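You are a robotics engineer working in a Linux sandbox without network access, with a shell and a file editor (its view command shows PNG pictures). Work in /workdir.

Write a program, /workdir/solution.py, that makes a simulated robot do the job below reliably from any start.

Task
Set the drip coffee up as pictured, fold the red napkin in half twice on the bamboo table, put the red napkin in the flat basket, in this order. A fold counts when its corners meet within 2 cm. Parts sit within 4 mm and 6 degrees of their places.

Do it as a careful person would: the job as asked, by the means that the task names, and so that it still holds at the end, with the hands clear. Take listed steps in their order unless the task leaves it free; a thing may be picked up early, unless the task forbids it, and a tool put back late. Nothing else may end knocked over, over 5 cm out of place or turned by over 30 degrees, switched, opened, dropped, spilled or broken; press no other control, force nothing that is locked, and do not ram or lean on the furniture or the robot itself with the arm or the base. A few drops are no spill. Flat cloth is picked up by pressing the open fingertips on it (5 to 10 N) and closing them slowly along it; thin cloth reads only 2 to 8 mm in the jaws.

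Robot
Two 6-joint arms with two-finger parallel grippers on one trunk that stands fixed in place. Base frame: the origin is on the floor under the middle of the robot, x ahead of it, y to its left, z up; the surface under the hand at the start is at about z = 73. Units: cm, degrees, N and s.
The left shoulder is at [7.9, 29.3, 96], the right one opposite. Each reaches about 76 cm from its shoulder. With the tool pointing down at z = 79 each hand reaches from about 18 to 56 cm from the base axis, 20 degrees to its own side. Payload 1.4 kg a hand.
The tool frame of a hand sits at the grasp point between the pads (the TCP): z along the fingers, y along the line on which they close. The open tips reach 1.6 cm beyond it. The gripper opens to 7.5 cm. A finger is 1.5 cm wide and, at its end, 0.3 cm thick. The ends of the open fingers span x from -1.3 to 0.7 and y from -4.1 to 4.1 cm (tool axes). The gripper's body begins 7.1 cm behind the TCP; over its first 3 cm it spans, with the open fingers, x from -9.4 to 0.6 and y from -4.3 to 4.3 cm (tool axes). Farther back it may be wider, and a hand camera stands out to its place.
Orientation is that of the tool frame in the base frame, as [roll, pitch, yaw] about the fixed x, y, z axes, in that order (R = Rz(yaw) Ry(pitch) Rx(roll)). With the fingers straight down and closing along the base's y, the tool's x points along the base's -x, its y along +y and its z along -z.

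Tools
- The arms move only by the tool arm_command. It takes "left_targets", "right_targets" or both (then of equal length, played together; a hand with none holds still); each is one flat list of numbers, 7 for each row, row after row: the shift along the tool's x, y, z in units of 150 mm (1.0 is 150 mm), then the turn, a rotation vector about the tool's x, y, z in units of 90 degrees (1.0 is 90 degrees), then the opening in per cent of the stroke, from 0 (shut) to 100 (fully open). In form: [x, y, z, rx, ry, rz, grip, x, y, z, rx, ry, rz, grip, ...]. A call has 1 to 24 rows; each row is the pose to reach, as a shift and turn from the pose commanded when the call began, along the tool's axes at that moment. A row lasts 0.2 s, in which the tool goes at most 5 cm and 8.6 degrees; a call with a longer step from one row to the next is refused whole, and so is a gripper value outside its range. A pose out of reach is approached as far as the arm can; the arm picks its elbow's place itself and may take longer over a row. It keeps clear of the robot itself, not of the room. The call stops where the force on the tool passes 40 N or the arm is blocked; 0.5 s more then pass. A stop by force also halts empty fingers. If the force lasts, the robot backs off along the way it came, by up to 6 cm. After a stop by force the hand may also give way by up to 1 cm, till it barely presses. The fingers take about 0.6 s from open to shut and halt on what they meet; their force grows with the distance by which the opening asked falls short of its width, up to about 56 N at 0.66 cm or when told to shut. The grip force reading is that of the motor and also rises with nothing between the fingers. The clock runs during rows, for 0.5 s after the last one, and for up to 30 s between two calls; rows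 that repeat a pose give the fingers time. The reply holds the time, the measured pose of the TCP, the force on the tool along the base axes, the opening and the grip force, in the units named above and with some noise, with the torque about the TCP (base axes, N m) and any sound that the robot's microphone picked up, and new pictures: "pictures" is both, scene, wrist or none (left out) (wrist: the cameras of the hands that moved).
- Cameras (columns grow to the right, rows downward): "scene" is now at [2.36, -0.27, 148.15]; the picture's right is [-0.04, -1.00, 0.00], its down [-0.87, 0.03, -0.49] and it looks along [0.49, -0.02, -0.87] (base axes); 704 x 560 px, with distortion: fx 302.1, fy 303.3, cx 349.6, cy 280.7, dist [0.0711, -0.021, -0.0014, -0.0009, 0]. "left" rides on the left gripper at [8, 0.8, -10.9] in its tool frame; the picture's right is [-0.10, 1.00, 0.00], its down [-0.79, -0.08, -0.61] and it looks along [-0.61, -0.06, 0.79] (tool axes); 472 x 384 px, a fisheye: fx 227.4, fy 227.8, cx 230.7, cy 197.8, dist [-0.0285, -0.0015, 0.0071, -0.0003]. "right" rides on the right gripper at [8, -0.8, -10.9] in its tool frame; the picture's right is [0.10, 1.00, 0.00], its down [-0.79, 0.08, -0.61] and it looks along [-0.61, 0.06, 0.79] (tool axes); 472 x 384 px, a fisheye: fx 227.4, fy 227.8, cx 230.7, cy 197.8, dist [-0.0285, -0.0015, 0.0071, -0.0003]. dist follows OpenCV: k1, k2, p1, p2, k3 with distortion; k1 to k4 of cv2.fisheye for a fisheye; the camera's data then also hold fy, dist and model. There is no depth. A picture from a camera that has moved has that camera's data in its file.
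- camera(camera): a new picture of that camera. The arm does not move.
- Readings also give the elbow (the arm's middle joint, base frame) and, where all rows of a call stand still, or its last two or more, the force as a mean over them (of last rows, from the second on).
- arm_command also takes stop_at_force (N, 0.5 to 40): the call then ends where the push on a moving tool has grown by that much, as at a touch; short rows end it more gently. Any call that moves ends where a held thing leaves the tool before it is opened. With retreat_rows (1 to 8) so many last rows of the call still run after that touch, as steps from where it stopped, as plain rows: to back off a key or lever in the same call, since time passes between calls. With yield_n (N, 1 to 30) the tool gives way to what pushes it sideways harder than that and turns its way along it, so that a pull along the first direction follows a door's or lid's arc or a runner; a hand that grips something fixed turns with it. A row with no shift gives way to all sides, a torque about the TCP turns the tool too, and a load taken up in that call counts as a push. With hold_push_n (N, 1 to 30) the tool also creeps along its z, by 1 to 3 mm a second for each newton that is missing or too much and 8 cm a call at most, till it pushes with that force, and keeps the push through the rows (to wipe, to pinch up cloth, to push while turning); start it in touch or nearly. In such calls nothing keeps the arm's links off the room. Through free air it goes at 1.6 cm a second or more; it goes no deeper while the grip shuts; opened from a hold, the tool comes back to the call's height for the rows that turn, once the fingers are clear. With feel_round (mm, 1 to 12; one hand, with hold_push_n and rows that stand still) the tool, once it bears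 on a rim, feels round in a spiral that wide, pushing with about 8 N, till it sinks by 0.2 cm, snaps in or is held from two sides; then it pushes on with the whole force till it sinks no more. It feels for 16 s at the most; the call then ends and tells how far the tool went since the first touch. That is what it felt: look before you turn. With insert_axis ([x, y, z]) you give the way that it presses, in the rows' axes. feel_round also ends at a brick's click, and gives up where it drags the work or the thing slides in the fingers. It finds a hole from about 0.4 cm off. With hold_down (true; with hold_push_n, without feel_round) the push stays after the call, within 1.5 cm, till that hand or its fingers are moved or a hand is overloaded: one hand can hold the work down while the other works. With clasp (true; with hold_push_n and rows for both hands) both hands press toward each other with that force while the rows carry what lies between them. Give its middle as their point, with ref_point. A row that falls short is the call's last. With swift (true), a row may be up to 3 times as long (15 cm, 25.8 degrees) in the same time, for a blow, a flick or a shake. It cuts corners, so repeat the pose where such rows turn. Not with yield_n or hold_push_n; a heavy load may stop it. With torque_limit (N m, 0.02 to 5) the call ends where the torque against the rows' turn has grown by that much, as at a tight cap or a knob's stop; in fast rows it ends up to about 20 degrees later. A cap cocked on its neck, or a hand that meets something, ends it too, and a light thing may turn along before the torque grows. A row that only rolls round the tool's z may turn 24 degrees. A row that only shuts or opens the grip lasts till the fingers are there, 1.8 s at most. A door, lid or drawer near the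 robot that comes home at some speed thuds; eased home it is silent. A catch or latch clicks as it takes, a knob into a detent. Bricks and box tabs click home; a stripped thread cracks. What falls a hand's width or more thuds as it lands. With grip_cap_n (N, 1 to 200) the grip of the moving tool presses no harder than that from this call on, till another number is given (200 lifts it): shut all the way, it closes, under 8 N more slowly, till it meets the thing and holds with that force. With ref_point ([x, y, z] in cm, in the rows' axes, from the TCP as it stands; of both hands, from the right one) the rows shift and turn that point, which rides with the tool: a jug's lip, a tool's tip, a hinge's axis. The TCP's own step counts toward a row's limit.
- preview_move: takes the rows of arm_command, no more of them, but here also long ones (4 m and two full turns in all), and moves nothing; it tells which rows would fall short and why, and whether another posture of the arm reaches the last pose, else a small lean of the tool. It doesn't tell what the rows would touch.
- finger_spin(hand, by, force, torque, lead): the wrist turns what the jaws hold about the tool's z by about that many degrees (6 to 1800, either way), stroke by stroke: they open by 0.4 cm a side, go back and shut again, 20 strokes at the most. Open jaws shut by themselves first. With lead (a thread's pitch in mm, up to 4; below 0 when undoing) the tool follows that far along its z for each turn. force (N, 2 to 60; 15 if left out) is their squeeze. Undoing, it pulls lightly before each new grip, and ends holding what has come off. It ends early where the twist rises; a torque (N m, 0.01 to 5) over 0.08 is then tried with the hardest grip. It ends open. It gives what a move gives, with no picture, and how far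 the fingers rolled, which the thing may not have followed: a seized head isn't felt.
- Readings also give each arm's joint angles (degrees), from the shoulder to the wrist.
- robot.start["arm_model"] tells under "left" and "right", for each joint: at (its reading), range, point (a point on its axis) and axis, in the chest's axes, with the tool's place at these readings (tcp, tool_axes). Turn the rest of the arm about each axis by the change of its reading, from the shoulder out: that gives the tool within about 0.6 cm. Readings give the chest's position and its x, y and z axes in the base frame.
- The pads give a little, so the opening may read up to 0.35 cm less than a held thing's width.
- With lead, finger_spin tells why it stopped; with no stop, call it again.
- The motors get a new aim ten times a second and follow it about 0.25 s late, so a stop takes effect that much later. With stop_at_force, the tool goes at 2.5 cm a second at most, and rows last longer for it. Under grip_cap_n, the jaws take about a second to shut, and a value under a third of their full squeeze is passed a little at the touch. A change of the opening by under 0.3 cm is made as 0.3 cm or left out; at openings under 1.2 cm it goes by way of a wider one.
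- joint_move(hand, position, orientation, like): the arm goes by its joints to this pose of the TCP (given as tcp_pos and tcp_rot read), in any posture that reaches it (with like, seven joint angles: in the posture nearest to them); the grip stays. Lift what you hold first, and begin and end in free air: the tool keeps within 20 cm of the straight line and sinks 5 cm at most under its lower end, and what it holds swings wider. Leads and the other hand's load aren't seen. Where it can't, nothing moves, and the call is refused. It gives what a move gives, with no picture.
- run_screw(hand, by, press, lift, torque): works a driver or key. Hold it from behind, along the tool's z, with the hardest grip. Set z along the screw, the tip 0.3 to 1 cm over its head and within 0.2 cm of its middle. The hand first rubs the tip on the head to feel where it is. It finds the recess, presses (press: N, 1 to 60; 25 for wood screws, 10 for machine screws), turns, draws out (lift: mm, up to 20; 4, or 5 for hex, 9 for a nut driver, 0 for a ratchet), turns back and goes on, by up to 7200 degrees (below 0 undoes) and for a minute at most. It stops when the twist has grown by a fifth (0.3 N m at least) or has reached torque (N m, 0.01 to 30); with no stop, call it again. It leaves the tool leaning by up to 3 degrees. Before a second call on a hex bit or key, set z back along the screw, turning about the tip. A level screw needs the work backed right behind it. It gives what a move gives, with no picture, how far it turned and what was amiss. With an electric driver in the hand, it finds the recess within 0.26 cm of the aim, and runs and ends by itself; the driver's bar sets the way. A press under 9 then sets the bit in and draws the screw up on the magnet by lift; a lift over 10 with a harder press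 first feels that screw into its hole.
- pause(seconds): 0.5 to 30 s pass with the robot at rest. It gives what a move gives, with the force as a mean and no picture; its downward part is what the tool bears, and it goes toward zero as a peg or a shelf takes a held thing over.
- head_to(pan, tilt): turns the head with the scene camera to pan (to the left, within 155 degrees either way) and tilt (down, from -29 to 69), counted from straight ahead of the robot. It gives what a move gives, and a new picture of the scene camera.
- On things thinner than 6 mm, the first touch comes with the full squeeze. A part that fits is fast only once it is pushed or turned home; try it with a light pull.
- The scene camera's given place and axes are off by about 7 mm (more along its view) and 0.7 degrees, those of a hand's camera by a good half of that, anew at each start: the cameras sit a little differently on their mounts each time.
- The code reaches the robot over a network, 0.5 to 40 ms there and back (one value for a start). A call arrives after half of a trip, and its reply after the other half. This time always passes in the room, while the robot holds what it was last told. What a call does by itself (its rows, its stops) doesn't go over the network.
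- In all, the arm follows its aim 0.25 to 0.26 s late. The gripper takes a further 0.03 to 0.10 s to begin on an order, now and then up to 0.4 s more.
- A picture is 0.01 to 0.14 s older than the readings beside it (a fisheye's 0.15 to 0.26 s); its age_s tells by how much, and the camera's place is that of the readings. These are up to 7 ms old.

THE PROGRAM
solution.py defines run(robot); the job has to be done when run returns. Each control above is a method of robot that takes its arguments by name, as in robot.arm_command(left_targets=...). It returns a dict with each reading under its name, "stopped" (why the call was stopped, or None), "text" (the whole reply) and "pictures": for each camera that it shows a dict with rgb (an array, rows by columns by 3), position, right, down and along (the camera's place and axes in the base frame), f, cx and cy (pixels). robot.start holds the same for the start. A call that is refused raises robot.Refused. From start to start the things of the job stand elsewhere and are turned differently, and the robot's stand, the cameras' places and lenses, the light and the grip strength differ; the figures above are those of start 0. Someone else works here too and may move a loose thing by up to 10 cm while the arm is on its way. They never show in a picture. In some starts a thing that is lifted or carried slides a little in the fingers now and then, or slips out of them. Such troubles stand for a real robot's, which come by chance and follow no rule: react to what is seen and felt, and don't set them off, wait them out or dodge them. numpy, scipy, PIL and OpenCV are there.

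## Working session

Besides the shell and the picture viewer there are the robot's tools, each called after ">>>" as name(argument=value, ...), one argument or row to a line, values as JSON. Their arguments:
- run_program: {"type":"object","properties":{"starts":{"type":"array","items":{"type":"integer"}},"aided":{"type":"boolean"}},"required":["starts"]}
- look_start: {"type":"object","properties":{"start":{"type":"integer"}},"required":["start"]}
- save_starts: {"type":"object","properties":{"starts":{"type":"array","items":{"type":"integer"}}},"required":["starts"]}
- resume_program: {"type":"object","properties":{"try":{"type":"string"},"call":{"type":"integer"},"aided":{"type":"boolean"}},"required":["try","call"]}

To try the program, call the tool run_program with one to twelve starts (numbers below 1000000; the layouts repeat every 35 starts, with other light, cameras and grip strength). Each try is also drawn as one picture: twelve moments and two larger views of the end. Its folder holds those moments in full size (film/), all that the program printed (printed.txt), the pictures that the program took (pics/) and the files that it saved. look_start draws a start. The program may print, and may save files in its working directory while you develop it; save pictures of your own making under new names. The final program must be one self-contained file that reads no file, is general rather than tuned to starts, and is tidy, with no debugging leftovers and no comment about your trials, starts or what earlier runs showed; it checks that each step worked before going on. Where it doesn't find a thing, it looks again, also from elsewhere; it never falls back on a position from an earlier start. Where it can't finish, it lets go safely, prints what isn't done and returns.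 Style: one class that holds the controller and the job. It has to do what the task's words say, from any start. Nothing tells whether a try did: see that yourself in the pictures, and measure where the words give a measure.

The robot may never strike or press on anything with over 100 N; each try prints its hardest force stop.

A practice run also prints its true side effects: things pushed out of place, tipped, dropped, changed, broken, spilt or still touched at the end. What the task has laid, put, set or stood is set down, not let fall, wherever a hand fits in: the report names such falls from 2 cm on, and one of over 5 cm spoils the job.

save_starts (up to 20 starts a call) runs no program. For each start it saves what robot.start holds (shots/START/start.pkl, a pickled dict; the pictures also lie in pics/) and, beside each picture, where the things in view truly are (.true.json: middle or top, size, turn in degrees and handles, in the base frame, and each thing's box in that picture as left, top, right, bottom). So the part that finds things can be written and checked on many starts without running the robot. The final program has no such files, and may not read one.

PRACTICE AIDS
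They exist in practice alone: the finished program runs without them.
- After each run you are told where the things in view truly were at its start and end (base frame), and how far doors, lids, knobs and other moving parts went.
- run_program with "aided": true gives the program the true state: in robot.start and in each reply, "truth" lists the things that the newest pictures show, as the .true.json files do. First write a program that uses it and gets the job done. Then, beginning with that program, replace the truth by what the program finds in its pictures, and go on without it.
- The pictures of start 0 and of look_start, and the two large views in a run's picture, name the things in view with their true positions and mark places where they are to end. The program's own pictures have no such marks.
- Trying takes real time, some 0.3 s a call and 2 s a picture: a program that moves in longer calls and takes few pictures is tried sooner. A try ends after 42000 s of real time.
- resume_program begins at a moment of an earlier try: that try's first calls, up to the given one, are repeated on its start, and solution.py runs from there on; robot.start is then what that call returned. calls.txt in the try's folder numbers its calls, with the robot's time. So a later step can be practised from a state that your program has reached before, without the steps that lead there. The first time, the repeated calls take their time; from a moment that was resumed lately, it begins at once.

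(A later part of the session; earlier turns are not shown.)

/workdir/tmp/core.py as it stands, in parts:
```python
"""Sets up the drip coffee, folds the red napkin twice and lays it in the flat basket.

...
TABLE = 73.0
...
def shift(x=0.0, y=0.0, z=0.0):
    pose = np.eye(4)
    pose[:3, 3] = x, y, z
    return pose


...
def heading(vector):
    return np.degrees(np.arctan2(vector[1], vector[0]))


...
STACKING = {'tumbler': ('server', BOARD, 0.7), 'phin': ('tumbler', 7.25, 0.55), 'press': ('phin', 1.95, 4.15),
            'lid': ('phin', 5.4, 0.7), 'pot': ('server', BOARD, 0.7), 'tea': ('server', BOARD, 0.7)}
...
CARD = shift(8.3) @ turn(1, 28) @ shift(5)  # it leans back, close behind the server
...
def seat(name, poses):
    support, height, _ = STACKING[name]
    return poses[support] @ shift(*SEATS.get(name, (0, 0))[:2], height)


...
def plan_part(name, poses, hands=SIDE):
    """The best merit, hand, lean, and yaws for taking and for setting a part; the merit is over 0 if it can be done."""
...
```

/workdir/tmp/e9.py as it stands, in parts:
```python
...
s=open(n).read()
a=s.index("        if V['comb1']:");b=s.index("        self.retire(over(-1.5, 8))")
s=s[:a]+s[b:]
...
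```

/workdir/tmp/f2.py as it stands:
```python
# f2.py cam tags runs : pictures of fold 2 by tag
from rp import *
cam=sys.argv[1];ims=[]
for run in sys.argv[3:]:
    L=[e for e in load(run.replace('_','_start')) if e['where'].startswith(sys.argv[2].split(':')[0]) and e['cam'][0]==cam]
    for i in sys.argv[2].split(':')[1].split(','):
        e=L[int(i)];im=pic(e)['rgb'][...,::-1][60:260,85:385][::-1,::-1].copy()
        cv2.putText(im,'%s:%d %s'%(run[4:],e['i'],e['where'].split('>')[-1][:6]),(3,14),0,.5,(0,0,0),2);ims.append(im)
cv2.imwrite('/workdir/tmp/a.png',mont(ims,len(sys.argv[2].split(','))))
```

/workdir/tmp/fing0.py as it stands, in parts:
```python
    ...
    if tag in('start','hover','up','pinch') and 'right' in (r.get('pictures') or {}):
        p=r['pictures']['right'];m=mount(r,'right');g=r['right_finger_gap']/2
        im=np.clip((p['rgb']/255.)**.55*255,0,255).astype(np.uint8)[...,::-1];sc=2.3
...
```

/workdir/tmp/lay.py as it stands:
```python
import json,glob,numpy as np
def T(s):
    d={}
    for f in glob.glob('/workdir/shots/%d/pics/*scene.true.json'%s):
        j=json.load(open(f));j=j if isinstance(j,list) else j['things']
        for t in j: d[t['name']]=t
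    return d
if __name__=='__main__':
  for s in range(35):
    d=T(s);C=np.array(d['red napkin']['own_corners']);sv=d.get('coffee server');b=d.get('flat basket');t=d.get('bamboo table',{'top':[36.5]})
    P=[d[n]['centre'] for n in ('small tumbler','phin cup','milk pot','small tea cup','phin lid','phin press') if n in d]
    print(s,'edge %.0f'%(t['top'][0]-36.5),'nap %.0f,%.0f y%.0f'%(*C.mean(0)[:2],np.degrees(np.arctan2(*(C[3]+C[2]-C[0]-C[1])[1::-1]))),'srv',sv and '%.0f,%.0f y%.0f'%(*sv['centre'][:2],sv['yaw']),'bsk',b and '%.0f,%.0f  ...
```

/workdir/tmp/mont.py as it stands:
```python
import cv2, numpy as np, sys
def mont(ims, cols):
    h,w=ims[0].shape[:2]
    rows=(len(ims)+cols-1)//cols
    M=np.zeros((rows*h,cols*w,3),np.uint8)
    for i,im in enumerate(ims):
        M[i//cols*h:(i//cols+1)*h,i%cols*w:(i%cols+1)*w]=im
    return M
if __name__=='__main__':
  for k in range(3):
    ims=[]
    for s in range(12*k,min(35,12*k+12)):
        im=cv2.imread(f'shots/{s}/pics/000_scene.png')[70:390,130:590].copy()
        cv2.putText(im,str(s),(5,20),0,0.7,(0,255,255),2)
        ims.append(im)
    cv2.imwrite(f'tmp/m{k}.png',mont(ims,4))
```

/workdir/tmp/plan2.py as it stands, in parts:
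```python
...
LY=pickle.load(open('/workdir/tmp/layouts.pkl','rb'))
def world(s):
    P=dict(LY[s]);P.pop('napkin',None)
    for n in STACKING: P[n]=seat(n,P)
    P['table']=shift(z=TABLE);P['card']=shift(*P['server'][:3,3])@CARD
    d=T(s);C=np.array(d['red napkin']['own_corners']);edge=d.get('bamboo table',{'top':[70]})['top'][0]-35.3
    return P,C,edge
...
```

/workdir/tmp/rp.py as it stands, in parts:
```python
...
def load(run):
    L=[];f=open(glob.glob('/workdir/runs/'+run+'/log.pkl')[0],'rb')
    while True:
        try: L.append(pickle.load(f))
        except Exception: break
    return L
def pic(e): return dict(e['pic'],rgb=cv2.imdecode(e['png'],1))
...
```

View /workdir/tmp/a.png

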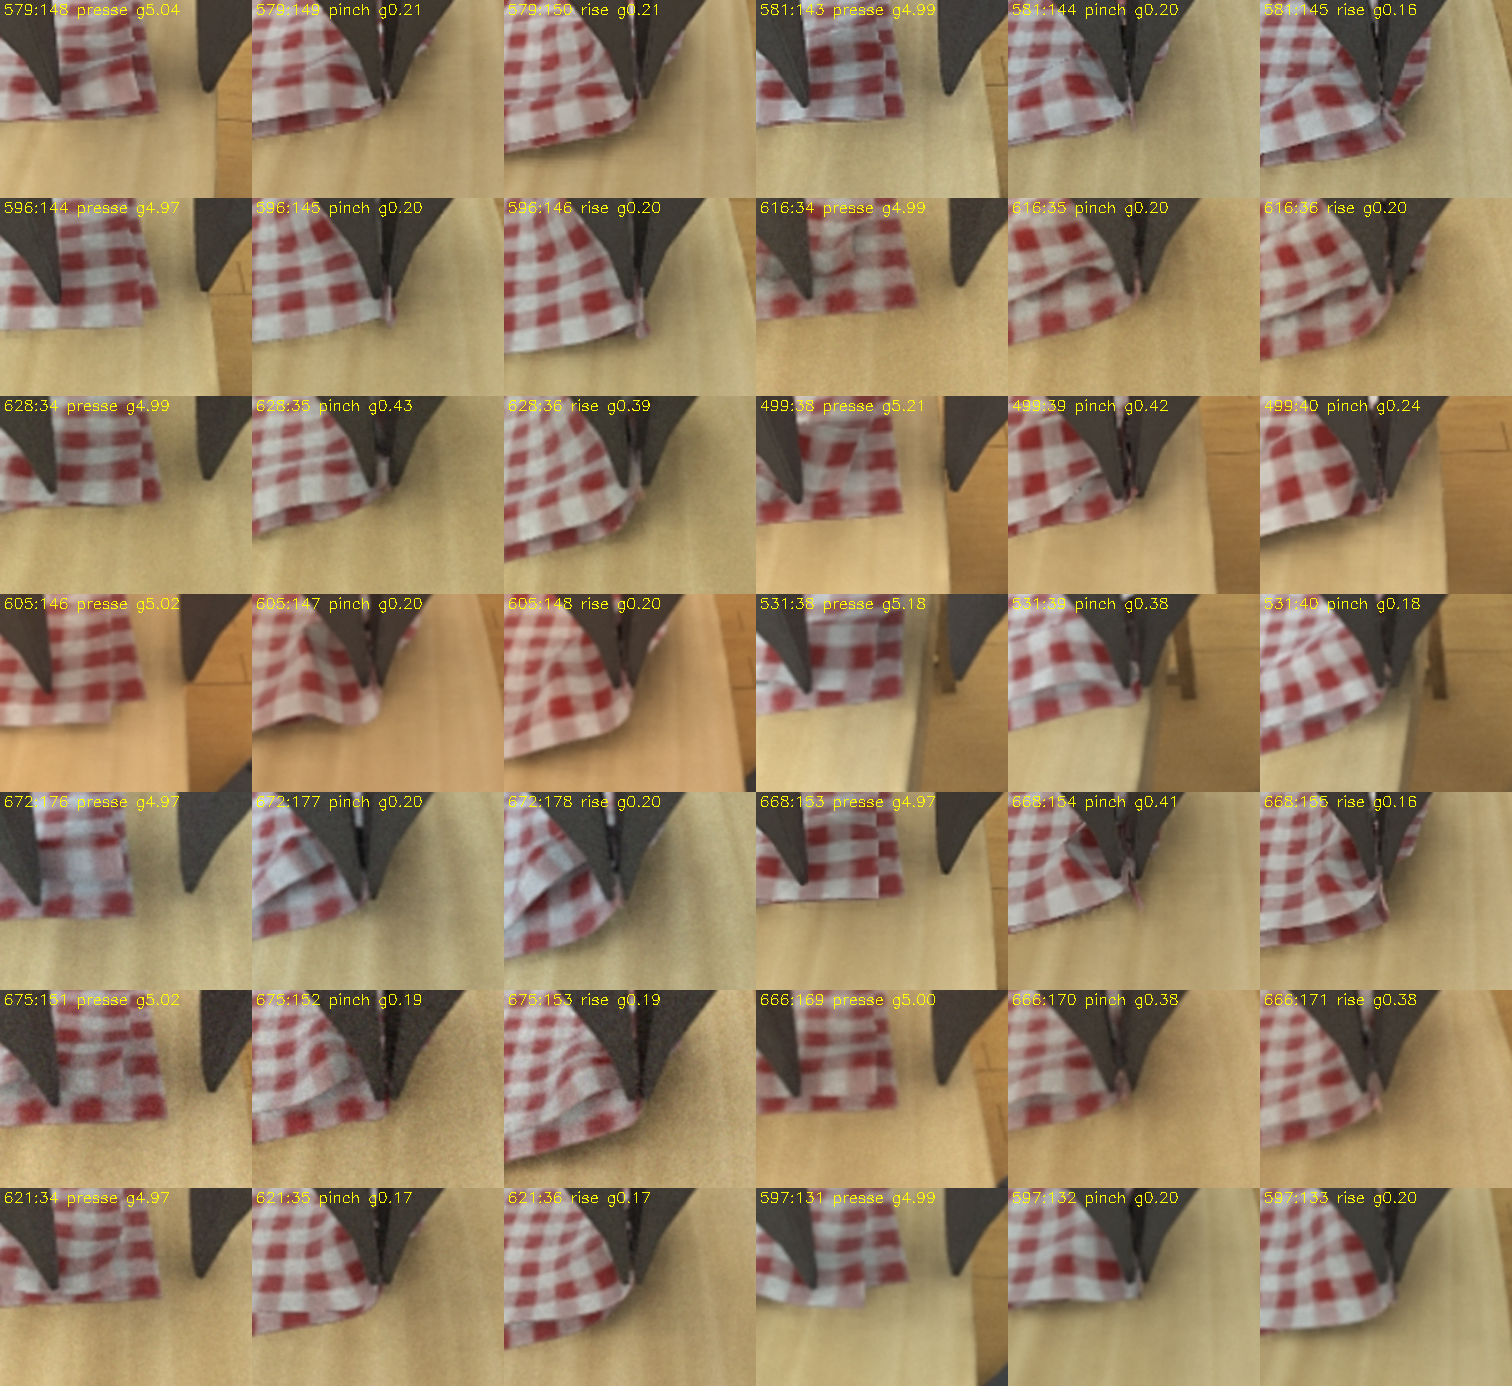

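```bash
cd /workdir/tmp && cat f7.py && python3 f7.py 035 2>&1 | cut -c1-220
```

```text
# f7.py runs: fold-1 release: lag along/out at last lead and after align, along offsets at hold and after
from rp import *
import re
for d in sorted(sum((glob.glob('/workdir/runs/'+a+'*') for a in sys.argv[1:]),[])):
    L=load(d.split('/')[-1]);o=open(d+'/out.txt').read().split('\n')
    try: F=[e for e in L if e['where'].startswith('second')][0]
    except IndexError: continue
    C=np.array(F['state']['truth']['red napkin']['own_corners']);R=turn(2,heading(C[3]-C[2]))[:3,:3]
    E=[e for e in L if e['where'].startswith('first') and e['cam']=='left']
    i=[k for k,l in enumerate(o) if 'first_fold>open_toward' in l]
    if not i: continue
    i=i[0];s=d[-3:]
    for h in 'lr':
        ls=[l for l in o[:i] if l.startswith('#') and 'first_fold' in l and l.split()[4]==h]
        lead=[l for l in ls if '>lead' in l][-1]
        g=lambda l:np.array(re.search(r'lag \[(.*?)\]',l)[1].split(),float)@R
        s+=' %s lead %4.1f,%4.1f,%4.1f al %4.1f,%4.1f,%4.1f'%(h,*g(lead),*g(ls[-1]))
    f=lambda e,a,b:((lambda C:(C[a]-C[b])@R)(np.array(e['state']['truth']['red napkin']['own_corners'])))
    print(s,'| along %4.1f %4.1f > %4.1f %4.1f'%(f(E[-3],0,3)[0],f(E[-3],1,2)[0],f(F,0,3)[0],f(F,1,2)[0]),'out %4.1f %4.1f > %4.1f %4.1f'%(f(E[-3],0,3)[1],f(E[-3],1,2)[1],f(F,0,3)[1],f(F,1,2)[1]))
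666 l lead -0.0,-0.1, 0.2 al -0.0,-0.1, 0.2 r lead -0.1, 0.1, 0.1 al -0.1, 0.1, 0.1 | along  0.0  1.3 > -0.3  0.8 out -5.1 -3.7 > -0.9 -1.5
668 l lead -0.0, 0.1,-0.4 al -0.0, 0.0,-0.3 r lead  0.1, 0.0,-0.1 al  0.1, 0.0,-0.1 | along  0.1  0.9 > -0.1  1.0 out -5.5 -3.7 > -0.1  0.0
671 l lead -0.0,-0.1, 0.2 al -0.0,-0.1, 0.2 r lead  0.1,-0.0, 0.2 al  0.1,-0.0, 0.2 | along  0.2  1.4 >  0.3  1.2 out -5.4 -3.9 > -1.2 -0.9
672 l lead  0.1, 0.0, 0.2 al  0.0, 0.0, 0.0 r lead  0.0,-0.0, 0.0 al  0.0,-0.0, 0.0 | along -3.7  1.5 > -1.6  0.3 out -2.4 -3.3 > -0.2 -1.4
674 l lead -0.1,-0.0,-0.1 al -0.1,-0.0,-0.1 r lead  0.0, 0.1, 0.1 al  0.0, 0.1, 0.1 | along -0.6  2.0 > -0.2  1.3 out -9.3 -4.5 > -4.2 -2.0
675 l lead -0.1, 0.1,-0.4 al -0.1, 0.1,-0.4 r lead  0.0, 0.1, 0.1 al  0.0, 0.1, 0.1 | along  0.1  1.2 > -0.0  1.2 out -5.7 -4.0 > -1.0 -1.7
```

```bash
cd /workdir/tmp && cat > f11.py <<'E'
# f11.py offs runs : both wrist pictures round the release of fold 1 (0 = opened)
from rp import *
ims=[];offs=[int(v) for v in sys.argv[1].split(',')]
for run in sys.argv[2:]:
  LL=load(run.replace('_','_start'))
  for cam in 'lr':
    L=[e for e in LL if e['where'].startswith('first') and e['cam'][0]==cam]
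    k=[i for i,e in enumerate(L) if 'open_t' in e['where']][0]
    for i in offs:
        e=L[min(k+i,len(L)-1)];im=pic(e)['rgb'][...,::-1][60:250,110:360][::-1,::-1].copy()
        im=np.clip(im*(170/np.quantile(im,.8)),0,255).astype('u1')
        cv2.putText(im,'%s%s:%d %s'%(run[4:],cam,e['i'],e['where'].split('>')[-1][:6]),(3,14),0,.5,(0,0,255),1);ims.append(im)
cv2.imwrite('/workdir/tmp/a.png',mont(ims,len(offs)*2))
E
python3 f11.py -1,0,1 035_672 035_668 035_675 035_666 035_671 && echo ok
```

```text
ok
```

View /workdir/tmp/a.png

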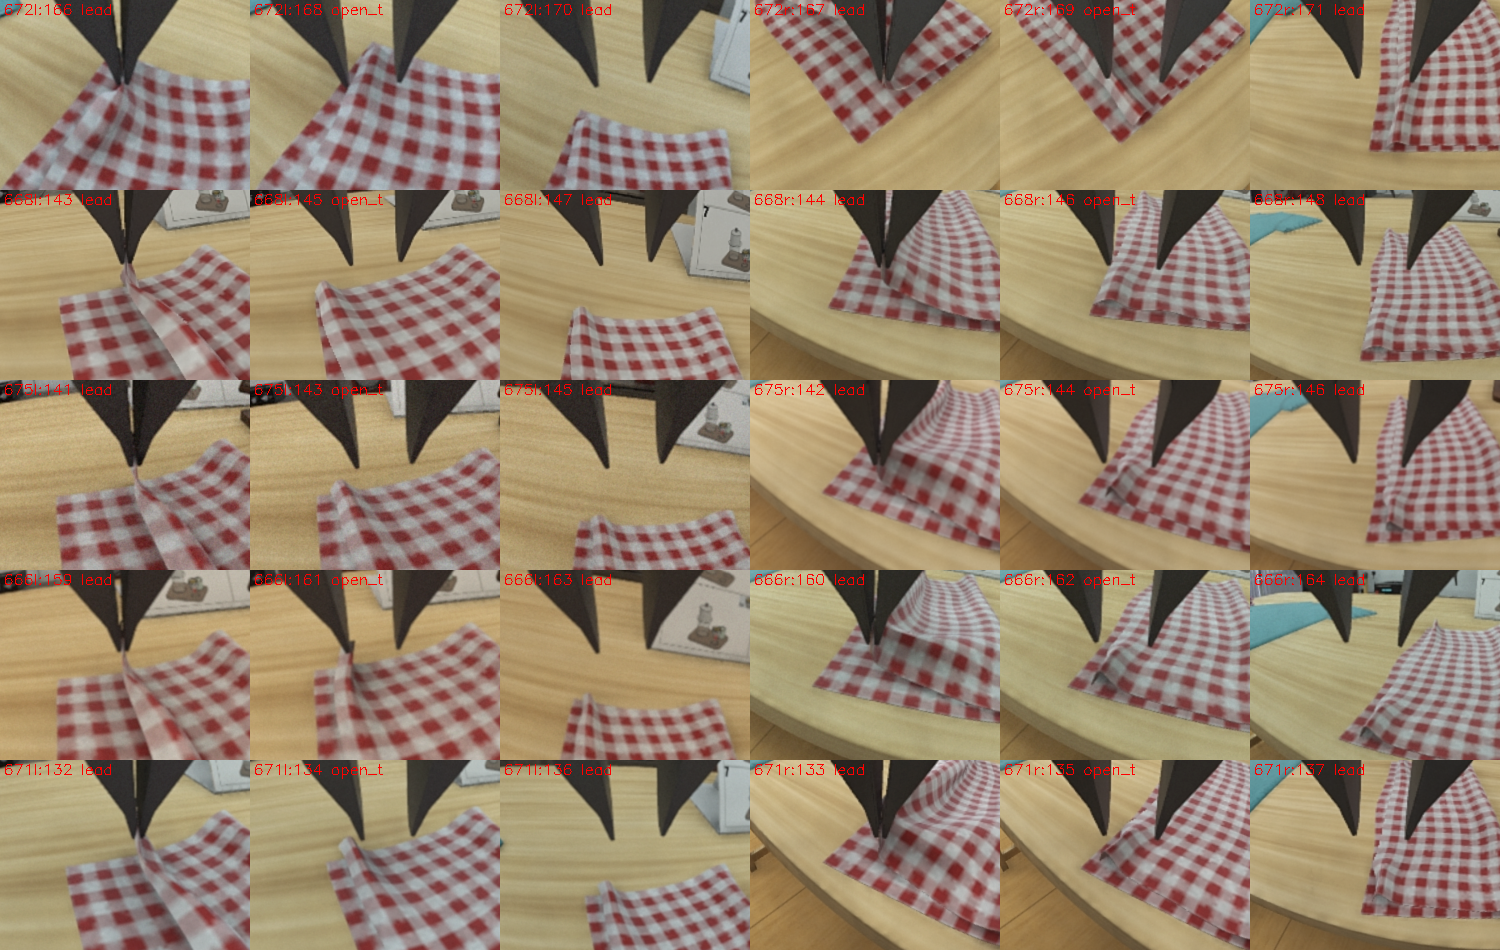

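```bash
cd /workdir/tmp && cat > f12.py <<'E'
# f12.py runs: corner offsets to corner 0 in the course of the stow
from rp import *
for run in sys.argv[1:]:
    print(run)
    for e in load(run.replace('_','_start')):
        if not e['where'].startswith(('stow','survey')) or e['i']<60: continue
        t=e['state']['truth'].get('red napkin');C=np.array(t['own_corners'])
        print(' ',e['i'],e['where'][-12:].rjust(12),e['cam'][0],(C[0]-[0,0,73]).round(1),*[(C[k]-C[0]).round(1) for k in (3,1,2)],'g',e['state']['reading']['right_finger_gap'])
    print(e['state']['truth']['flat basket']['centre'],t['centre'],t.get('size'))
E
python3 f12.py 035_666 035_675 035_672| cut -c1-150; python3 f2.py r stow:2,3,4,5,6,7,8,9,10 035_666 035_675 035_672 035_674 && python3 -c "
import cv2,numpy as np
a=cv2.imread('a.png');cv2.imwrite('a.png',cv2.resize(a,None,fx=.7,fy=.7,interpolation=cv2.INTER_AREA))"
```

```text
035_666
  202  stow>survey s [47.2 18.2  0.1] [ 0.4 -0.3  0. ] [0.5 1.3 1.1] [0.  1.3 0.9] g 6.38
  203 pinch>travel r [47.2 18.2  0.1] [ 0.4 -0.3  0. ] [0.5 1.3 1.1] [0.  1.3 0.9] g 6.09
  204   stow>pinch r [47.2 18.2  0.1] [ 0.4 -0.3  0. ] [0.5 1.3 1.1] [0.  1.3 0.9] g 6.09
  205   stow>pinch r [47.2 18.2  0.1] [ 0.4 -0.3  0. ] [0.5 1.3 1.1] [0.  1.3 0.9] g 6.09
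  206 ssed>pressed r [47.3 19.1  0.1] [ 0.5 -0.3  0. ] [0.3 1.4 1.1] [-0.2  1.3  0.8] g 6.09
  207   stow>pinch r [48.2 20.2  0.2] [ 0.2 -0.4 -0.1] [1.9 0.5 0.9] [1.6 0.3 0.8] g 0.53
  208 w>pinch>rise r [47.6 20.1  0.1] [ 0.2 -0.4  0. ] [1.9 0.3 1. ] [1.6 0.1 0.9] g 0.48
  209    stow>lead r [ 46.8 -17.    0.1] [-0.3  0.8  0. ] [ 1.7 -1.   0.5] [ 1.4 -0.7  0.4] g 0.48
  210    stow>lead r [ 49.9 -22.7   0.1] [-1.5  2.   0. ] [ 1.8 -0.9  0.4] [ 1.5 -0.3  0.3] g 0.48
  211    stow>lead r [ 55.  -38.2   0.5] [-4.1  4.6  2.5] [ 1.5 -0.9  0.2] [ 1.5 -0.2  0.2] g 0.48
  212    stow>lead r [ 55.  -38.1   0.5] [-4.1  4.5  2.5] [ 1.5 -0.7  0.6] [1.6 0.  0.6] g 0.48
  213 >open_toward r [ 55.  -38.    0.5] [-4.   4.4  2.3] [ 1.5 -0.6  0.6] [1.5 0.  0.6] g 2.96
  214    stow>lead r [ 55.  -38.    0.5] [-4.   4.4  2.3] [ 1.5 -0.5  0.6] [1.5 0.  0.6] g 2.96
  215       survey s [ 55.  -38.    0.5] [-4.   4.4  2.3] [ 1.5 -0.5  0.6] [1.5 0.  0.6] g 2.96
[48.1, -43.2, 74.2] [47.6, -42.8, 74.2] None
035_675
  184  stow>survey s [45.1 26.5  0.1] [0.2 0.  0. ] [-1.2  0.   0.2] [-1.8  0.6  0.6] g 6.43
  185 pinch>travel r [45.1 26.5  0.1] [0.2 0.  0. ] [-1.2  0.   0.2] [-1.8  0.6  0.6] g 6.14
  186   stow>pinch r [45.1 26.5  0.1] [0.2 0.  0. ] [-1.2  0.   0.2] [-1.8  0.6  0.6] g 6.14
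  187   stow>pinch r [45.1 26.5  0.1] [0.2 0.  0. ] [-1.2  0.   0.2] [-1.8  0.6  0.6] g 6.14
  188 ssed>pressed r [45.  26.6  0.1] [ 0.3 -0.1  0. ] [-1.1 -0.1  0.2] [-1.7  0.6  0.6] g 6.14
  189   stow>pinch r [47.4 28.5  0.1] [-0.6  0.   0. ] [-0.8 -0.4  0.4] [-0.7 -0.1  0.8] g 0.29
  190 w>pinch>rise r [47.5 28.   0.1] [-0.6  0.2  0. ] [-0.8 -0.4  0.4] [-0.8 -0.1  0.8] g 0.29
  191    stow>lead r [45.5 -1.6  0.1] [-0.5  0.7  0. ] [-0.9  0.   0.4] [-0.7  0.2  0.8] g 0.29
  192    stow>lead r [ 48.7 -11.3   0.1] [-0.6  0.6  0. ] [-0.9 -0.1  0.3] [-0.8  0.2  0.7] g 0.29
  193    stow>lead r [ 53.3 -26.5   0.5] [-1.   1.1  0. ] [-0.9  0.   0.2] [-0.7  0.5  0.6] g 0.29
  194    stow>lead r [ 53.4 -26.5   0.5] [-1.   1.1  0. ] [-0.9  0.   0.2] [-0.7  0.5  0.7] g 0.29
  195 >open_toward r [ 53.3 -26.3   0.5] [-0.9  1.   0. ] [-0.9  0.   0.2] [-0.7  0.5  0.7] g 3.02
  196    stow>lead r [ 53.3 -26.3   0.5] [-0.9  1.   0. ] [-0.9  0.   0.2] [-0.7  0.5  0.7] g 3.02
  197       survey s [ 53.3 -26.3   0.5] [-0.9  1.   0. ] [-0.9  0.   0.2] [-0.7  0.5  0.7] g 3.02
[45.8, -32.6, 74.2] [45.6, -32.7, 74.1] None
035_672
  209  stow>survey s [46.7 12.4  0.2] [ 1.3  0.1 -0.1] [3.2 1.4 0.5] [-3.8  1.   0. ] g 6.43
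  210 pinch>travel r [46.7 12.4  0.2] [ 1.3  0.1 -0.1] [3.2 1.4 0.5] [-3.8  1.   0. ] g 6.12
  211   stow>pinch r [46.7 12.4  0.2] [ 1.3  0.1 -0.1] [3.2 1.4 0.5] [-3.8  1.   0. ] g 6.12
  212   stow>pinch r [46.7 12.4  0.2] [ 1.3  0.1 -0.1] [3.2 1.4 0.5] [-3.8  1.   0. ] g 6.12
  213 ssed>pressed r [46.7 12.4  0.2] [ 1.3  0.1 -0.1] [3.2 1.4 0.5] [-3.8  1.1  0. ] g 6.14
  214   stow>pinch r [48.2 12.9  0.2] [ 0.7  0.5 -0.1] [3.5 1.2 0.3] [-2.8  1.   0.1] g 0.29
  215 w>pinch>rise r [48.4 12.8  0.2] [ 0.6  0.4 -0.1] [3.5 0.9 0.3] [-2.8  1.1  0.1] g 0.29
  216    stow>lead r [ 40.2 -20.2   0.2] [ 0.8  0.4 -0.1] [3.2 0.7 0.4] [-2.3  1.9  0.4] g 0.29
  217    stow>lead r [ 41.7 -27.    0.2] [ 0.8  0.3 -0.1] [3.5 0.4 0.2] [-2.2  1.8  0.5] g 0.29
  218    stow>lead r [ 42.6 -42.    0.6] [ 0.6  0.6 -0.1] [2.3 0.9 2. ] [-2.   1.9  2.1] g 0.29
  219    stow>lead r [ 42.5 -42.2   0.6] [ 0.6  0.6 -0.1] [2.5 0.7 2.1] [-2.   2.1  1.8] g 0.29
  220 >open_toward r [ 42.5 -42.2   0.6] [ 0.6  0.6 -0.1] [2.4 0.7 2.1] [-2.1  2.2  1.7] g 3.02
  221    stow>lead r [ 42.5 -42.2   0.6] [ 0.6  0.6 -0.1] [2.4 0.7 2.1] [-2.4  2.2  1.4] g 3.02
  222       survey s [ 42.5 -42.2   0.6] [ 0.6  0.6 -0.1] [2.4 0.7 2.1] [-2.4  2.2  1.4] g 3.02
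[35.7, -47.6, 74.2] [37.1, -48.1, 74.1] None
```

View /workdir/tmp/a.png

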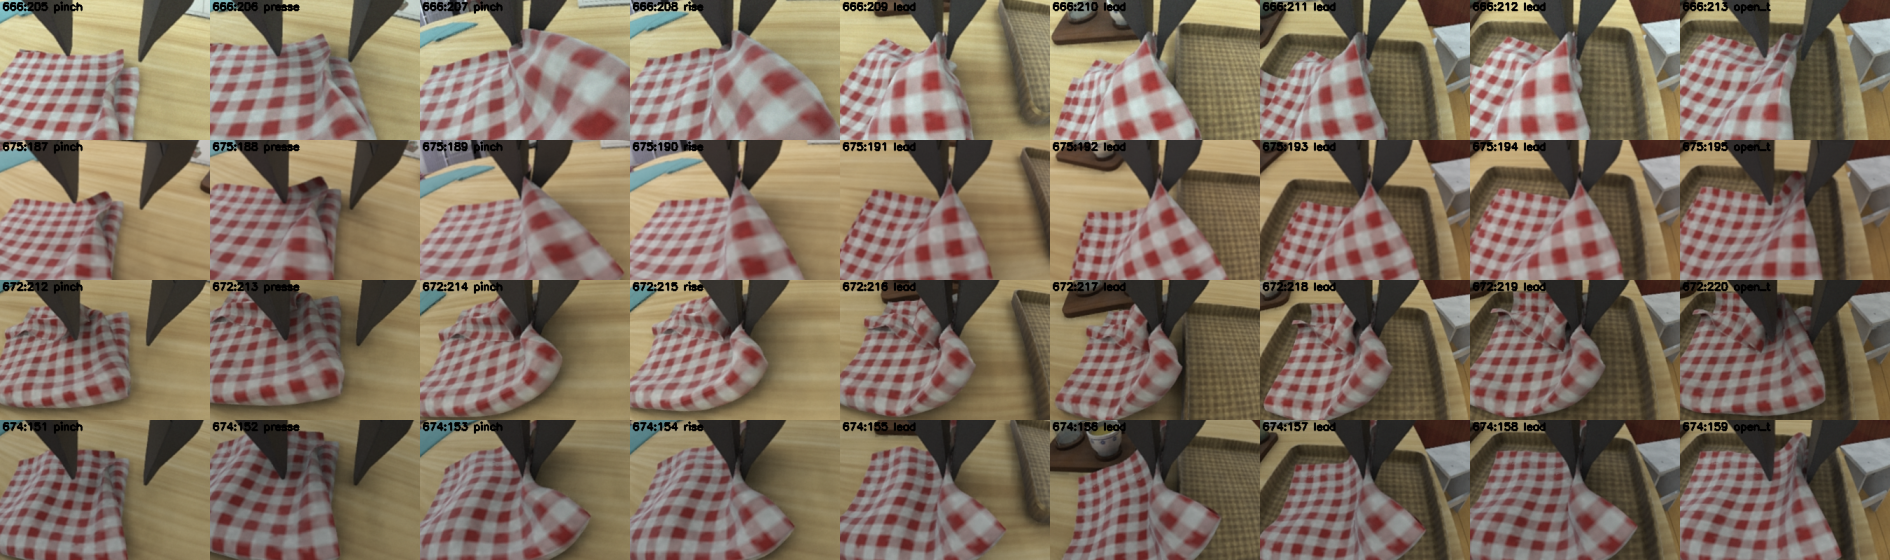

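```bash
cd /workdir/tmp && cat plan2.py | head -40; cat > plan3.py <<'E'
from plan2 import *
for k in map(int,sys.argv[1:]):
    P,C,edge=world(k);P=dict(P);S=P['server'];o=''
    for n in STACKING:
        m,h,l,a,b=plan_part(n,P);o+=' %s %.1f%s%d'%(n[:3],m,(h or '-')[0],l);P[n]=seat(n,P)
    print(k,'srv %.0f,%.0f y%.0f'%(*S[:2,3],heading(S[:2,0])),o,flush=True)
E
(python3 plan3.py $(seq 0 17) > m1.txt & python3 plan3.py $(seq 18 34) > m2.txt; wait); cat m1.txt m2.txt
```

```text
import sys,pickle,time;sys.path.insert(0,'/workdir/tmp')
from core import *
from lay import T
np.set_printoptions(precision=0,suppress=True,linewidth=200)
LY=pickle.load(open('/workdir/tmp/layouts.pkl','rb'))
def world(s):
    P=dict(LY[s]);P.pop('napkin',None)
    for n in STACKING: P[n]=seat(n,P)
    P['table']=shift(z=TABLE);P['card']=shift(*P['server'][:3,3])@CARD
    d=T(s);C=np.array(d['red napkin']['own_corners']);edge=d.get('bamboo table',{'top':[70]})['top'][0]-35.3
    return P,C,edge
if __name__=='__main__':
  for s in map(int,sys.argv[1:]):
    P,C,edge=world(s);H=side_frame(C[0],C[1]);t0=time.time()
    print('layout',s,'edge',edge,'near',C[:2,:2].ravel())
    for hand in SIDE:
        for f in (1,-1):
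            r=[ease(corner_aims(H,x,z,27,{hand:f}),P,level=[hand]*(z==0))[1:] for x,z in ((1.5,0),(8,31))]
            print('  pinch1',hand,f,[(t[hand],round(c,1)) for t,c in r])
    for th in (0,20,40):
        S=flat_frame([0,0],th-90);pts=np.array([[x,y,0] for x in (0,9,19) for y in (-15,-7,0,7,15)])
        S=shift(max(edge+2,26)-carry(S,pts)[:,0].min(),-10)@S
        while distance(np.column_stack([carry(S,pts),0*pts[:,0]]),'server',P['server'])<2.5 or S[1,3]<P['server'][1,3]+10: S=shift(y=1)@S
        out=[];g=None
        for x,z in ((-3,31),(18,11),(2,1)):
            _,g,c=ease(corner_aims(S,x,z,27,{'left':1,'right':1}),P,g);out.append((g['left'],g['right'],round(c,1)))
        print(' th',th,S[:2,3],*out)
        E=S@shift(7.2,-15)@turn(2,90)
        for fl,fr in itertools.product((1,-1),(1,-1)):
            out=[];g=None
            for x,z,lv in ((2,0,['left']),(6,31,[]),(18,11,[]),(2,1.5,[])):
                _,g,c=ease(corner_aims(E,x,z,10,{'left':fl,'right':fr}),P,g,lv);out.append(round(c,1))
                if z==0: out+=[g['left'],g['right']]
            print('    fold2',fl,fr,*out)
    print(time.time()-t0)
0 srv 55,-6 y-92  tum -inf-0 phi 3.2r30 pre -inf-0 lid 4.4r34 pot 3.2r38 tea 4.5r38
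1 srv 62,-20 y-80  tum -inf-0 phi 3.2r30 pre -inf-0 lid 4.4r34 pot 3.1r46 tea 4.2r38
2 srv 61,-5 y-93  tum -inf-0 phi 3.0r42 pre -inf-0 lid 4.1r46 pot 3.0r46 tea 4.5r38
3 srv 62,-14 y-80  tum -inf-0 phi 3.2r34 pre -inf-0 lid 4.3r38 pot 2.8r46 tea 4.3r42
4 srv 67,-5 y-83  tum -inf-0 phi 2.8r54 pre -inf-0 lid 3.9r54 pot 2.6r54 tea 4.4r42
5 srv 70,-15 y-79  tum -inf-0 phi 2.8r50 pre -inf-0 lid 3.9r54 pot -9.8r54 tea 4.2r42
6 srv 56,-23 y-94  tum -inf-0 phi 3.5r18 pre -inf-0 lid 4.6r22 pot 3.4r18 tea 4.3r42
7 srv 52,-24 y-72  tum -inf-0 phi 3.7r10 pre -inf-0 lid 4.9r10 pot 4.6r10 tea 4.1r42
8 srv 51,-16 y-81  tum -inf-0 phi 3.7r10 pre -inf-0 lid 4.8r14 pot 4.5r10 tea 4.3r38
9 srv 64,-24 y-90  tum -inf-0 phi 3.1r34 pre -inf-0 lid 4.3r38 pot 2.8r46 tea 4.3r42
10 srv 66,-6 y-104  tum -inf-0 phi 2.8r50 pre -inf-0 lid 3.9r54 pot 3.1r42 tea 4.6r38
11 srv 56,-7 y-81  tum -inf-0 phi 3.2r30 pre -inf-0 lid 4.4r30 pot 3.1r42 tea 4.4r42
12 srv 61,-18 y-85  tum -inf-0 phi 3.2r30 pre -inf-0 lid 4.4r34 pot 3.0r46 tea 4.3r38
13 srv 58,-5 y-87  tum -inf-0 phi 3.1r38 pre -inf-0 lid 4.3r38 pot 3.1r50 tea 4.4r42
14 srv 60,-14 y-90  tum -inf-0 phi 3.2r30 pre -inf-0 lid 4.4r34 pot 2.9r42 tea 4.4r42
15 srv 60,-4 y-93  tum -inf-0 phi 3.0r42 pre -inf-0 lid 4.1r46 pot 3.1r46 tea 4.5r34
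16 srv 66,-25 y-95  tum -inf-0 phi 3.1r38 pre -inf-0 lid 4.2r42 pot 3.2r46 tea 4.3r38
17 srv 66,-22 y-89  tum -inf-0 phi 3.0r42 pre -inf-0 lid 4.2r42 pot 2.9r46 tea 4.3r42
18 srv 67,-10 y-75  tum -inf-0 phi 2.9r46 pre -inf-0 lid 4.0r50 pot 1.3r50 tea 4.2r42
19 srv 62,-14 y-91  tum -inf-0 phi 3.1r38 pre -inf-0 lid 4.3r38 pot 2.9r46 tea 4.4r38
20 srv 54,-9 y-90  tum -inf-0 phi 3.3r26 pre -inf-0 lid 4.4r30 pot 3.2r42 tea 4.4r42
21 srv 60,-15 y-89  tum -inf-0 phi 3.2r30 pre -inf-0 lid 4.4r34 pot 3.0r42 tea 4.4r42
22 srv 65,-8 y-95  tum -inf-0 phi 2.9r46 pre -inf-0 lid 4.0r50 pot 3.1r42 tea 4.5r42
23 srv 64,-24 y3  tum -inf-0 phi 3.3r26 pre -inf-0 lid 4.4r30 pot -inf-0 tea -inf-0
24 srv 67,-19 y-71  tum -inf-0 phi 3.0r42 pre -inf-0 lid 4.2r42 pot 1.5r50 tea 4.1r42
25 srv 65,-11 y-93  tum -inf-0 phi 2.9r46 pre -inf-0 lid 4.1r46 pot 3.2r46 tea 4.4r42
26 srv 55,-18 y-89  tum -inf-0 phi 3.5r18 pre -inf-0 lid 4.6r22 pot 3.4r18 tea 4.3r42
27 srv 66,-21 y91  tum -inf-0 phi 3.1r38 pre -inf-0 lid 4.2r42 pot 4.2r42 tea 1.6r54
28 srv 62,-2 y81  tum -inf-0 phi 3.1r38 pre -inf-0 lid 4.2r42 pot 4.4l42 tea 2.3l54
29 srv 50,-18 y-91  tum -inf-0 phi 3.7r10 pre -inf-0 lid 4.8r14 pot 4.3r10 tea 4.4r42
30 srv 66,-15 y-85  tum -inf-0 phi 3.0r42 pre -inf-0 lid 4.1r46 pot 2.9r46 tea 4.3r38
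31 srv 68,-16 y-89  tum -inf-0 phi 2.9r46 pre -inf-0 lid 4.0r50 pot 3.0r50 tea 4.3r42
32 srv 63,-13 y-94  tum -inf-0 phi 3.0r38 pre -inf-0 lid 4.2r42 pot 3.3r46 tea 4.4r34
33 srv 61,-22 y-89  tum -inf-0 phi 3.2r30 pre -inf-0 lid 4.4r30 pot 2.9r46 tea 4.3r42
34 srv 60,-13 y-90  tum -inf-0 phi 3.2r34 pre -inf-0 lid 4.3r38 pot 2.9r46 tea 4.4r38
```

```bash
cd /workdir/tmp && cat > plan3.py <<'E'
from plan2 import *
def w0(k):
    P=dict(LY[k]);P.pop('napkin',None);P['table']=shift(z=TABLE);P['card']=shift(*P['server'][:3,3])@CARD;return P
if __name__=='__main__':
  for k in map(int,sys.argv[1:]):
    P=w0(k);S=P['server'];o=''
    for n in STACKING:
        m,h,l,a,b=plan_part(n,P);o+=' %s(%.0f,%.0f) %.1f%s%d'%(n[:2],*P[n][:2,3],m,(h or '-')[0],l);P[n]=seat(n,P)
    print(k,'srv %.0f,%.0f y%.0f'%(*S[:2,3],heading(S[:2,0])),o,flush=True)
E
(python3 plan3.py $(seq 0 17) > m1.txt & python3 plan3.py $(seq 18 34) > m2.txt; wait); cat m1.txt m2.txt
```

```text
0 srv 55,-6 y-92  tu(39,1) 4.9r26 ph(32,-10) 4.8r26 pr(30,3) 4.5r30 li(43,-8) 4.4r30 po(32,-18) 4.0r34 te(43,-16) 4.3r30
1 srv 62,-20 y-80  tu(44,-10) 4.9r26 ph(39,-20) 4.7r26 pr(34,-7) 4.5r34 li(48,-19) 4.4r30 po(39,-28) 3.7r46 te(49,-28) 4.2r34
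2 srv 61,-5 y-93  tu(44,1) 4.7r38 ph(38,-9) 4.5l42 pr(36,2) 4.1r46 li(46,-9) 4.1l46 po(36,-16) 4.0r46 te(44,-16) 4.4r34
3 srv 62,-14 y-80  tu(47,-6) 4.9r30 ph(37,-13) 4.7r30 pr(38,-3) 4.4r34 li(48,-14) 4.3r34 po(37,-22) 3.7r46 te(47,-22) 4.3r38
4 srv 67,-5 y-83  tu(50,1) 4.4l54 ph(36,-9) 4.3l54 pr(36,2) 3.9r54 li(45,-9) 3.4r50 po(38,-18) 3.6r54 te(52,-17) 4.3r38
5 srv 70,-15 y-79  tu(55,-12) 4.3r46 ph(43,-18) 4.3r50 pr(45,-9) 3.9r54 li(54,-19) 3.8r50 po(44,-27) -inf-0 te(58,-27) 4.2r42
6 srv 56,-23 y-94  tu(38,-14) 5.2r14 ph(31,-24) 4.8r14 pr(30,-13) 4.6r22 li(42,-24) 4.6r22 po(34,-32) 4.0r42 te(42,-32) 4.2r30
7 srv 52,-24 y-72  tu(38,-15) 5.3r10 ph(29,-24) 4.9r10 pr(27,-12) 4.6r10 li(38,-24) 4.8r10 po(26,-32) 4.0r10 te(36,-33) 4.0r34
8 srv 51,-16 y-81  tu(38,-4) 5.3r10 ph(27,-18) 4.7r10 pr(29,-7) 4.9r14 li(38,-13) 4.7r14 po(22,-29) -infr54 te(36,-22) 4.3r38
9 srv 64,-24 y-90  tu(50,-14) 4.9r30 ph(43,-24) 4.8r34 pr(40,-13) 4.4r38 li(52,-22) 4.3r38 po(40,-34) 3.7r46 te(51,-32) 4.3r42
10 srv 66,-6 y-104  tu(49,2) 4.4l54 ph(38,-9) 4.3l54 pr(36,1) 3.8r54 li(48,-9) 3.7r50 po(39,-18) 3.9r46 te(48,-18) 4.3r30
11 srv 56,-7 y-81  tu(40,2) 5.0r22 ph(33,-9) 4.8r26 pr(29,-1) 4.5r30 li(43,-6) 4.4r30 po(32,-18) 3.9r46 te(42,-17) 4.3r38
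12 srv 61,-18 y-85  tu(44,-10) 4.9r26 ph(39,-19) 4.8r30 pr(32,-11) 4.4r34 li(48,-19) 4.3r34 po(34,-28) 3.7r46 te(43,-27) 4.2r26
13 srv 58,-5 y-87  tu(45,7) 4.9r30 ph(35,-4) 4.8r34 pr(37,6) 4.4r38 li(45,-2) 4.3l38 po(36,-15) 4.0r42 te(46,-11) 4.4r38
14 srv 60,-14 y-90  tu(48,-6) 4.9r26 ph(37,-14) 4.9r30 pr(40,-4) 4.5r34 li(48,-14) 4.3r34 po(33,-24) 3.9r46 te(48,-23) 4.2r26
15 srv 60,-4 y-93  tu(46,2) 4.7r38 ph(39,-11) 4.6r42 pr(36,1) 4.2r42 li(48,-10) 4.1l46 po(34,-20) 4.0r46 te(48,-18) 4.3r30
16 srv 66,-25 y-95  tu(52,-15) 4.8r34 ph(41,-23) 4.7r38 pr(42,-13) 4.2r42 li(53,-24) 4.3r38 po(42,-33) 3.8r46 te(50,-31) 4.3r34
17 srv 66,-22 y-89  tu(53,-11) 4.8r34 ph(44,-19) 4.5r38 pr(45,-10) 4.2r42 li(54,-20) 4.1r42 po(42,-28) 3.7r50 te(49,-27) 4.3r38
18 srv 67,-10 y-75  tu(52,-0) 4.5r42 ph(42,-10) 4.4r46 pr(40,1) 4.0r50 li(52,-11) 3.9r50 po(40,-18) 1.9r50 te(53,-18) 4.1r38
19 srv 62,-14 y-91  tu(40,-4) 4.8r30 ph(33,-13) 4.6r34 pr(32,-2) 4.3r38 li(42,-13) 4.2r38 po(31,-22) 3.8r46 te(42,-23) 4.2r26
20 srv 54,-9 y-90  tu(43,0) 5.0r22 ph(33,-9) 5.0r22 pr(33,-0) 4.7r26 li(43,-8) 4.5r26 po(30,-16) 4.0r38 te(41,-16) 4.4r38
21 srv 60,-15 y-89  tu(47,-10) 4.9r26 ph(38,-18) 4.6r26 pr(36,-9) 4.5r34 li(48,-19) 4.4r30 po(37,-26) 3.9r42 te(44,-27) 4.3r38
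22 srv 65,-8 y-95  tu(49,-1) 4.6r42 ph(42,-9) 4.3r46 pr(39,-0) 4.0r50 li(53,-9) 4.0r46 po(45,-17) 3.9r46 te(52,-17) 4.4r38
23 srv 64,-24 y3  tu(50,-15) 5.0r22 ph(39,-22) 4.9r26 pr(35,-14) 4.6r30 li(50,-24) 4.4r30 po(35,-34) -inf-0 te(44,-32) -inf-0
24 srv 67,-19 y-71  tu(50,-10) 4.8r34 ph(42,-23) 4.5r38 pr(41,-7) 4.2r42 li(52,-20) 4.2r42 po(43,-32) 2.0r50 te(52,-27) 4.1r42
25 srv 65,-11 y-93  tu(47,-4) 4.6r42 ph(41,-14) 4.3r42 pr(38,-6) 4.1r46 li(52,-14) 4.0r46 po(43,-22) 3.9r46 te(53,-21) 4.4r34
26 srv 55,-18 y-89  tu(39,-10) 5.2r14 ph(33,-19) 4.9r14 pr(31,-8) 4.7r22 li(43,-19) 4.6r18 po(29,-35) 3.7r14 te(34,-27) 4.2r30
27 srv 66,-21 y91  tu(52,-10) 4.8r34 ph(43,-19) 4.7r38 pr(42,-7) 4.2r42 li(54,-18) 4.3r38 po(41,-28) 4.3r38 te(49,-27) 2.0r50
28 srv 62,-2 y81  tu(49,5) 4.8r34 ph(36,-4) 4.7r38 pr(34,7) 4.3r38 li(46,-4) 4.2r38 po(37,-15) 4.5l34 te(45,-12) 2.6l50
29 srv 50,-18 y-91  tu(37,-9) 5.3r10 ph(28,-20) 4.8r10 pr(25,-7) 4.1r10 li(38,-18) 4.8r10 po(27,-28) 3.8r10 te(35,-28) 4.2r26
30 srv 66,-15 y-85  tu(50,-5) 4.6r38 ph(41,-13) 4.6r42 pr(40,-1) 4.1r46 li(50,-14) 4.2r42 po(45,-21) 3.7r50 te(38,-30) 4.3r38
31 srv 68,-16 y-89  tu(54,-9) 4.5r42 ph(44,-18) 4.5r46 pr(45,-10) 4.0r50 li(56,-19) 4.1r46 po(44,-27) 2.4r46 te(55,-27) 4.3r34
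32 srv 63,-13 y-94  tu(42,-2) 4.8r34 ph(38,-13) 4.7r38 pr(34,-3) 4.2r42 li(48,-14) 4.1r42 po(37,-23) 3.7r42 te(44,-22) 4.2r22
33 srv 61,-22 y-89  tu(40,-9) 5.0r22 ph(33,-23) 4.7r26 pr(31,-9) 4.5r30 li(48,-18) 4.4r30 po(27,-33) 2.8r38 te(42,-28) 4.1r26
34 srv 60,-13 y-90  tu(45,-4) 4.9r26 ph(38,-14) 4.9r30 pr(36,-4) 4.5r34 li(48,-14) 4.3r34 po(32,-22) 3.9r42 te(49,-22) 4.3r34
```

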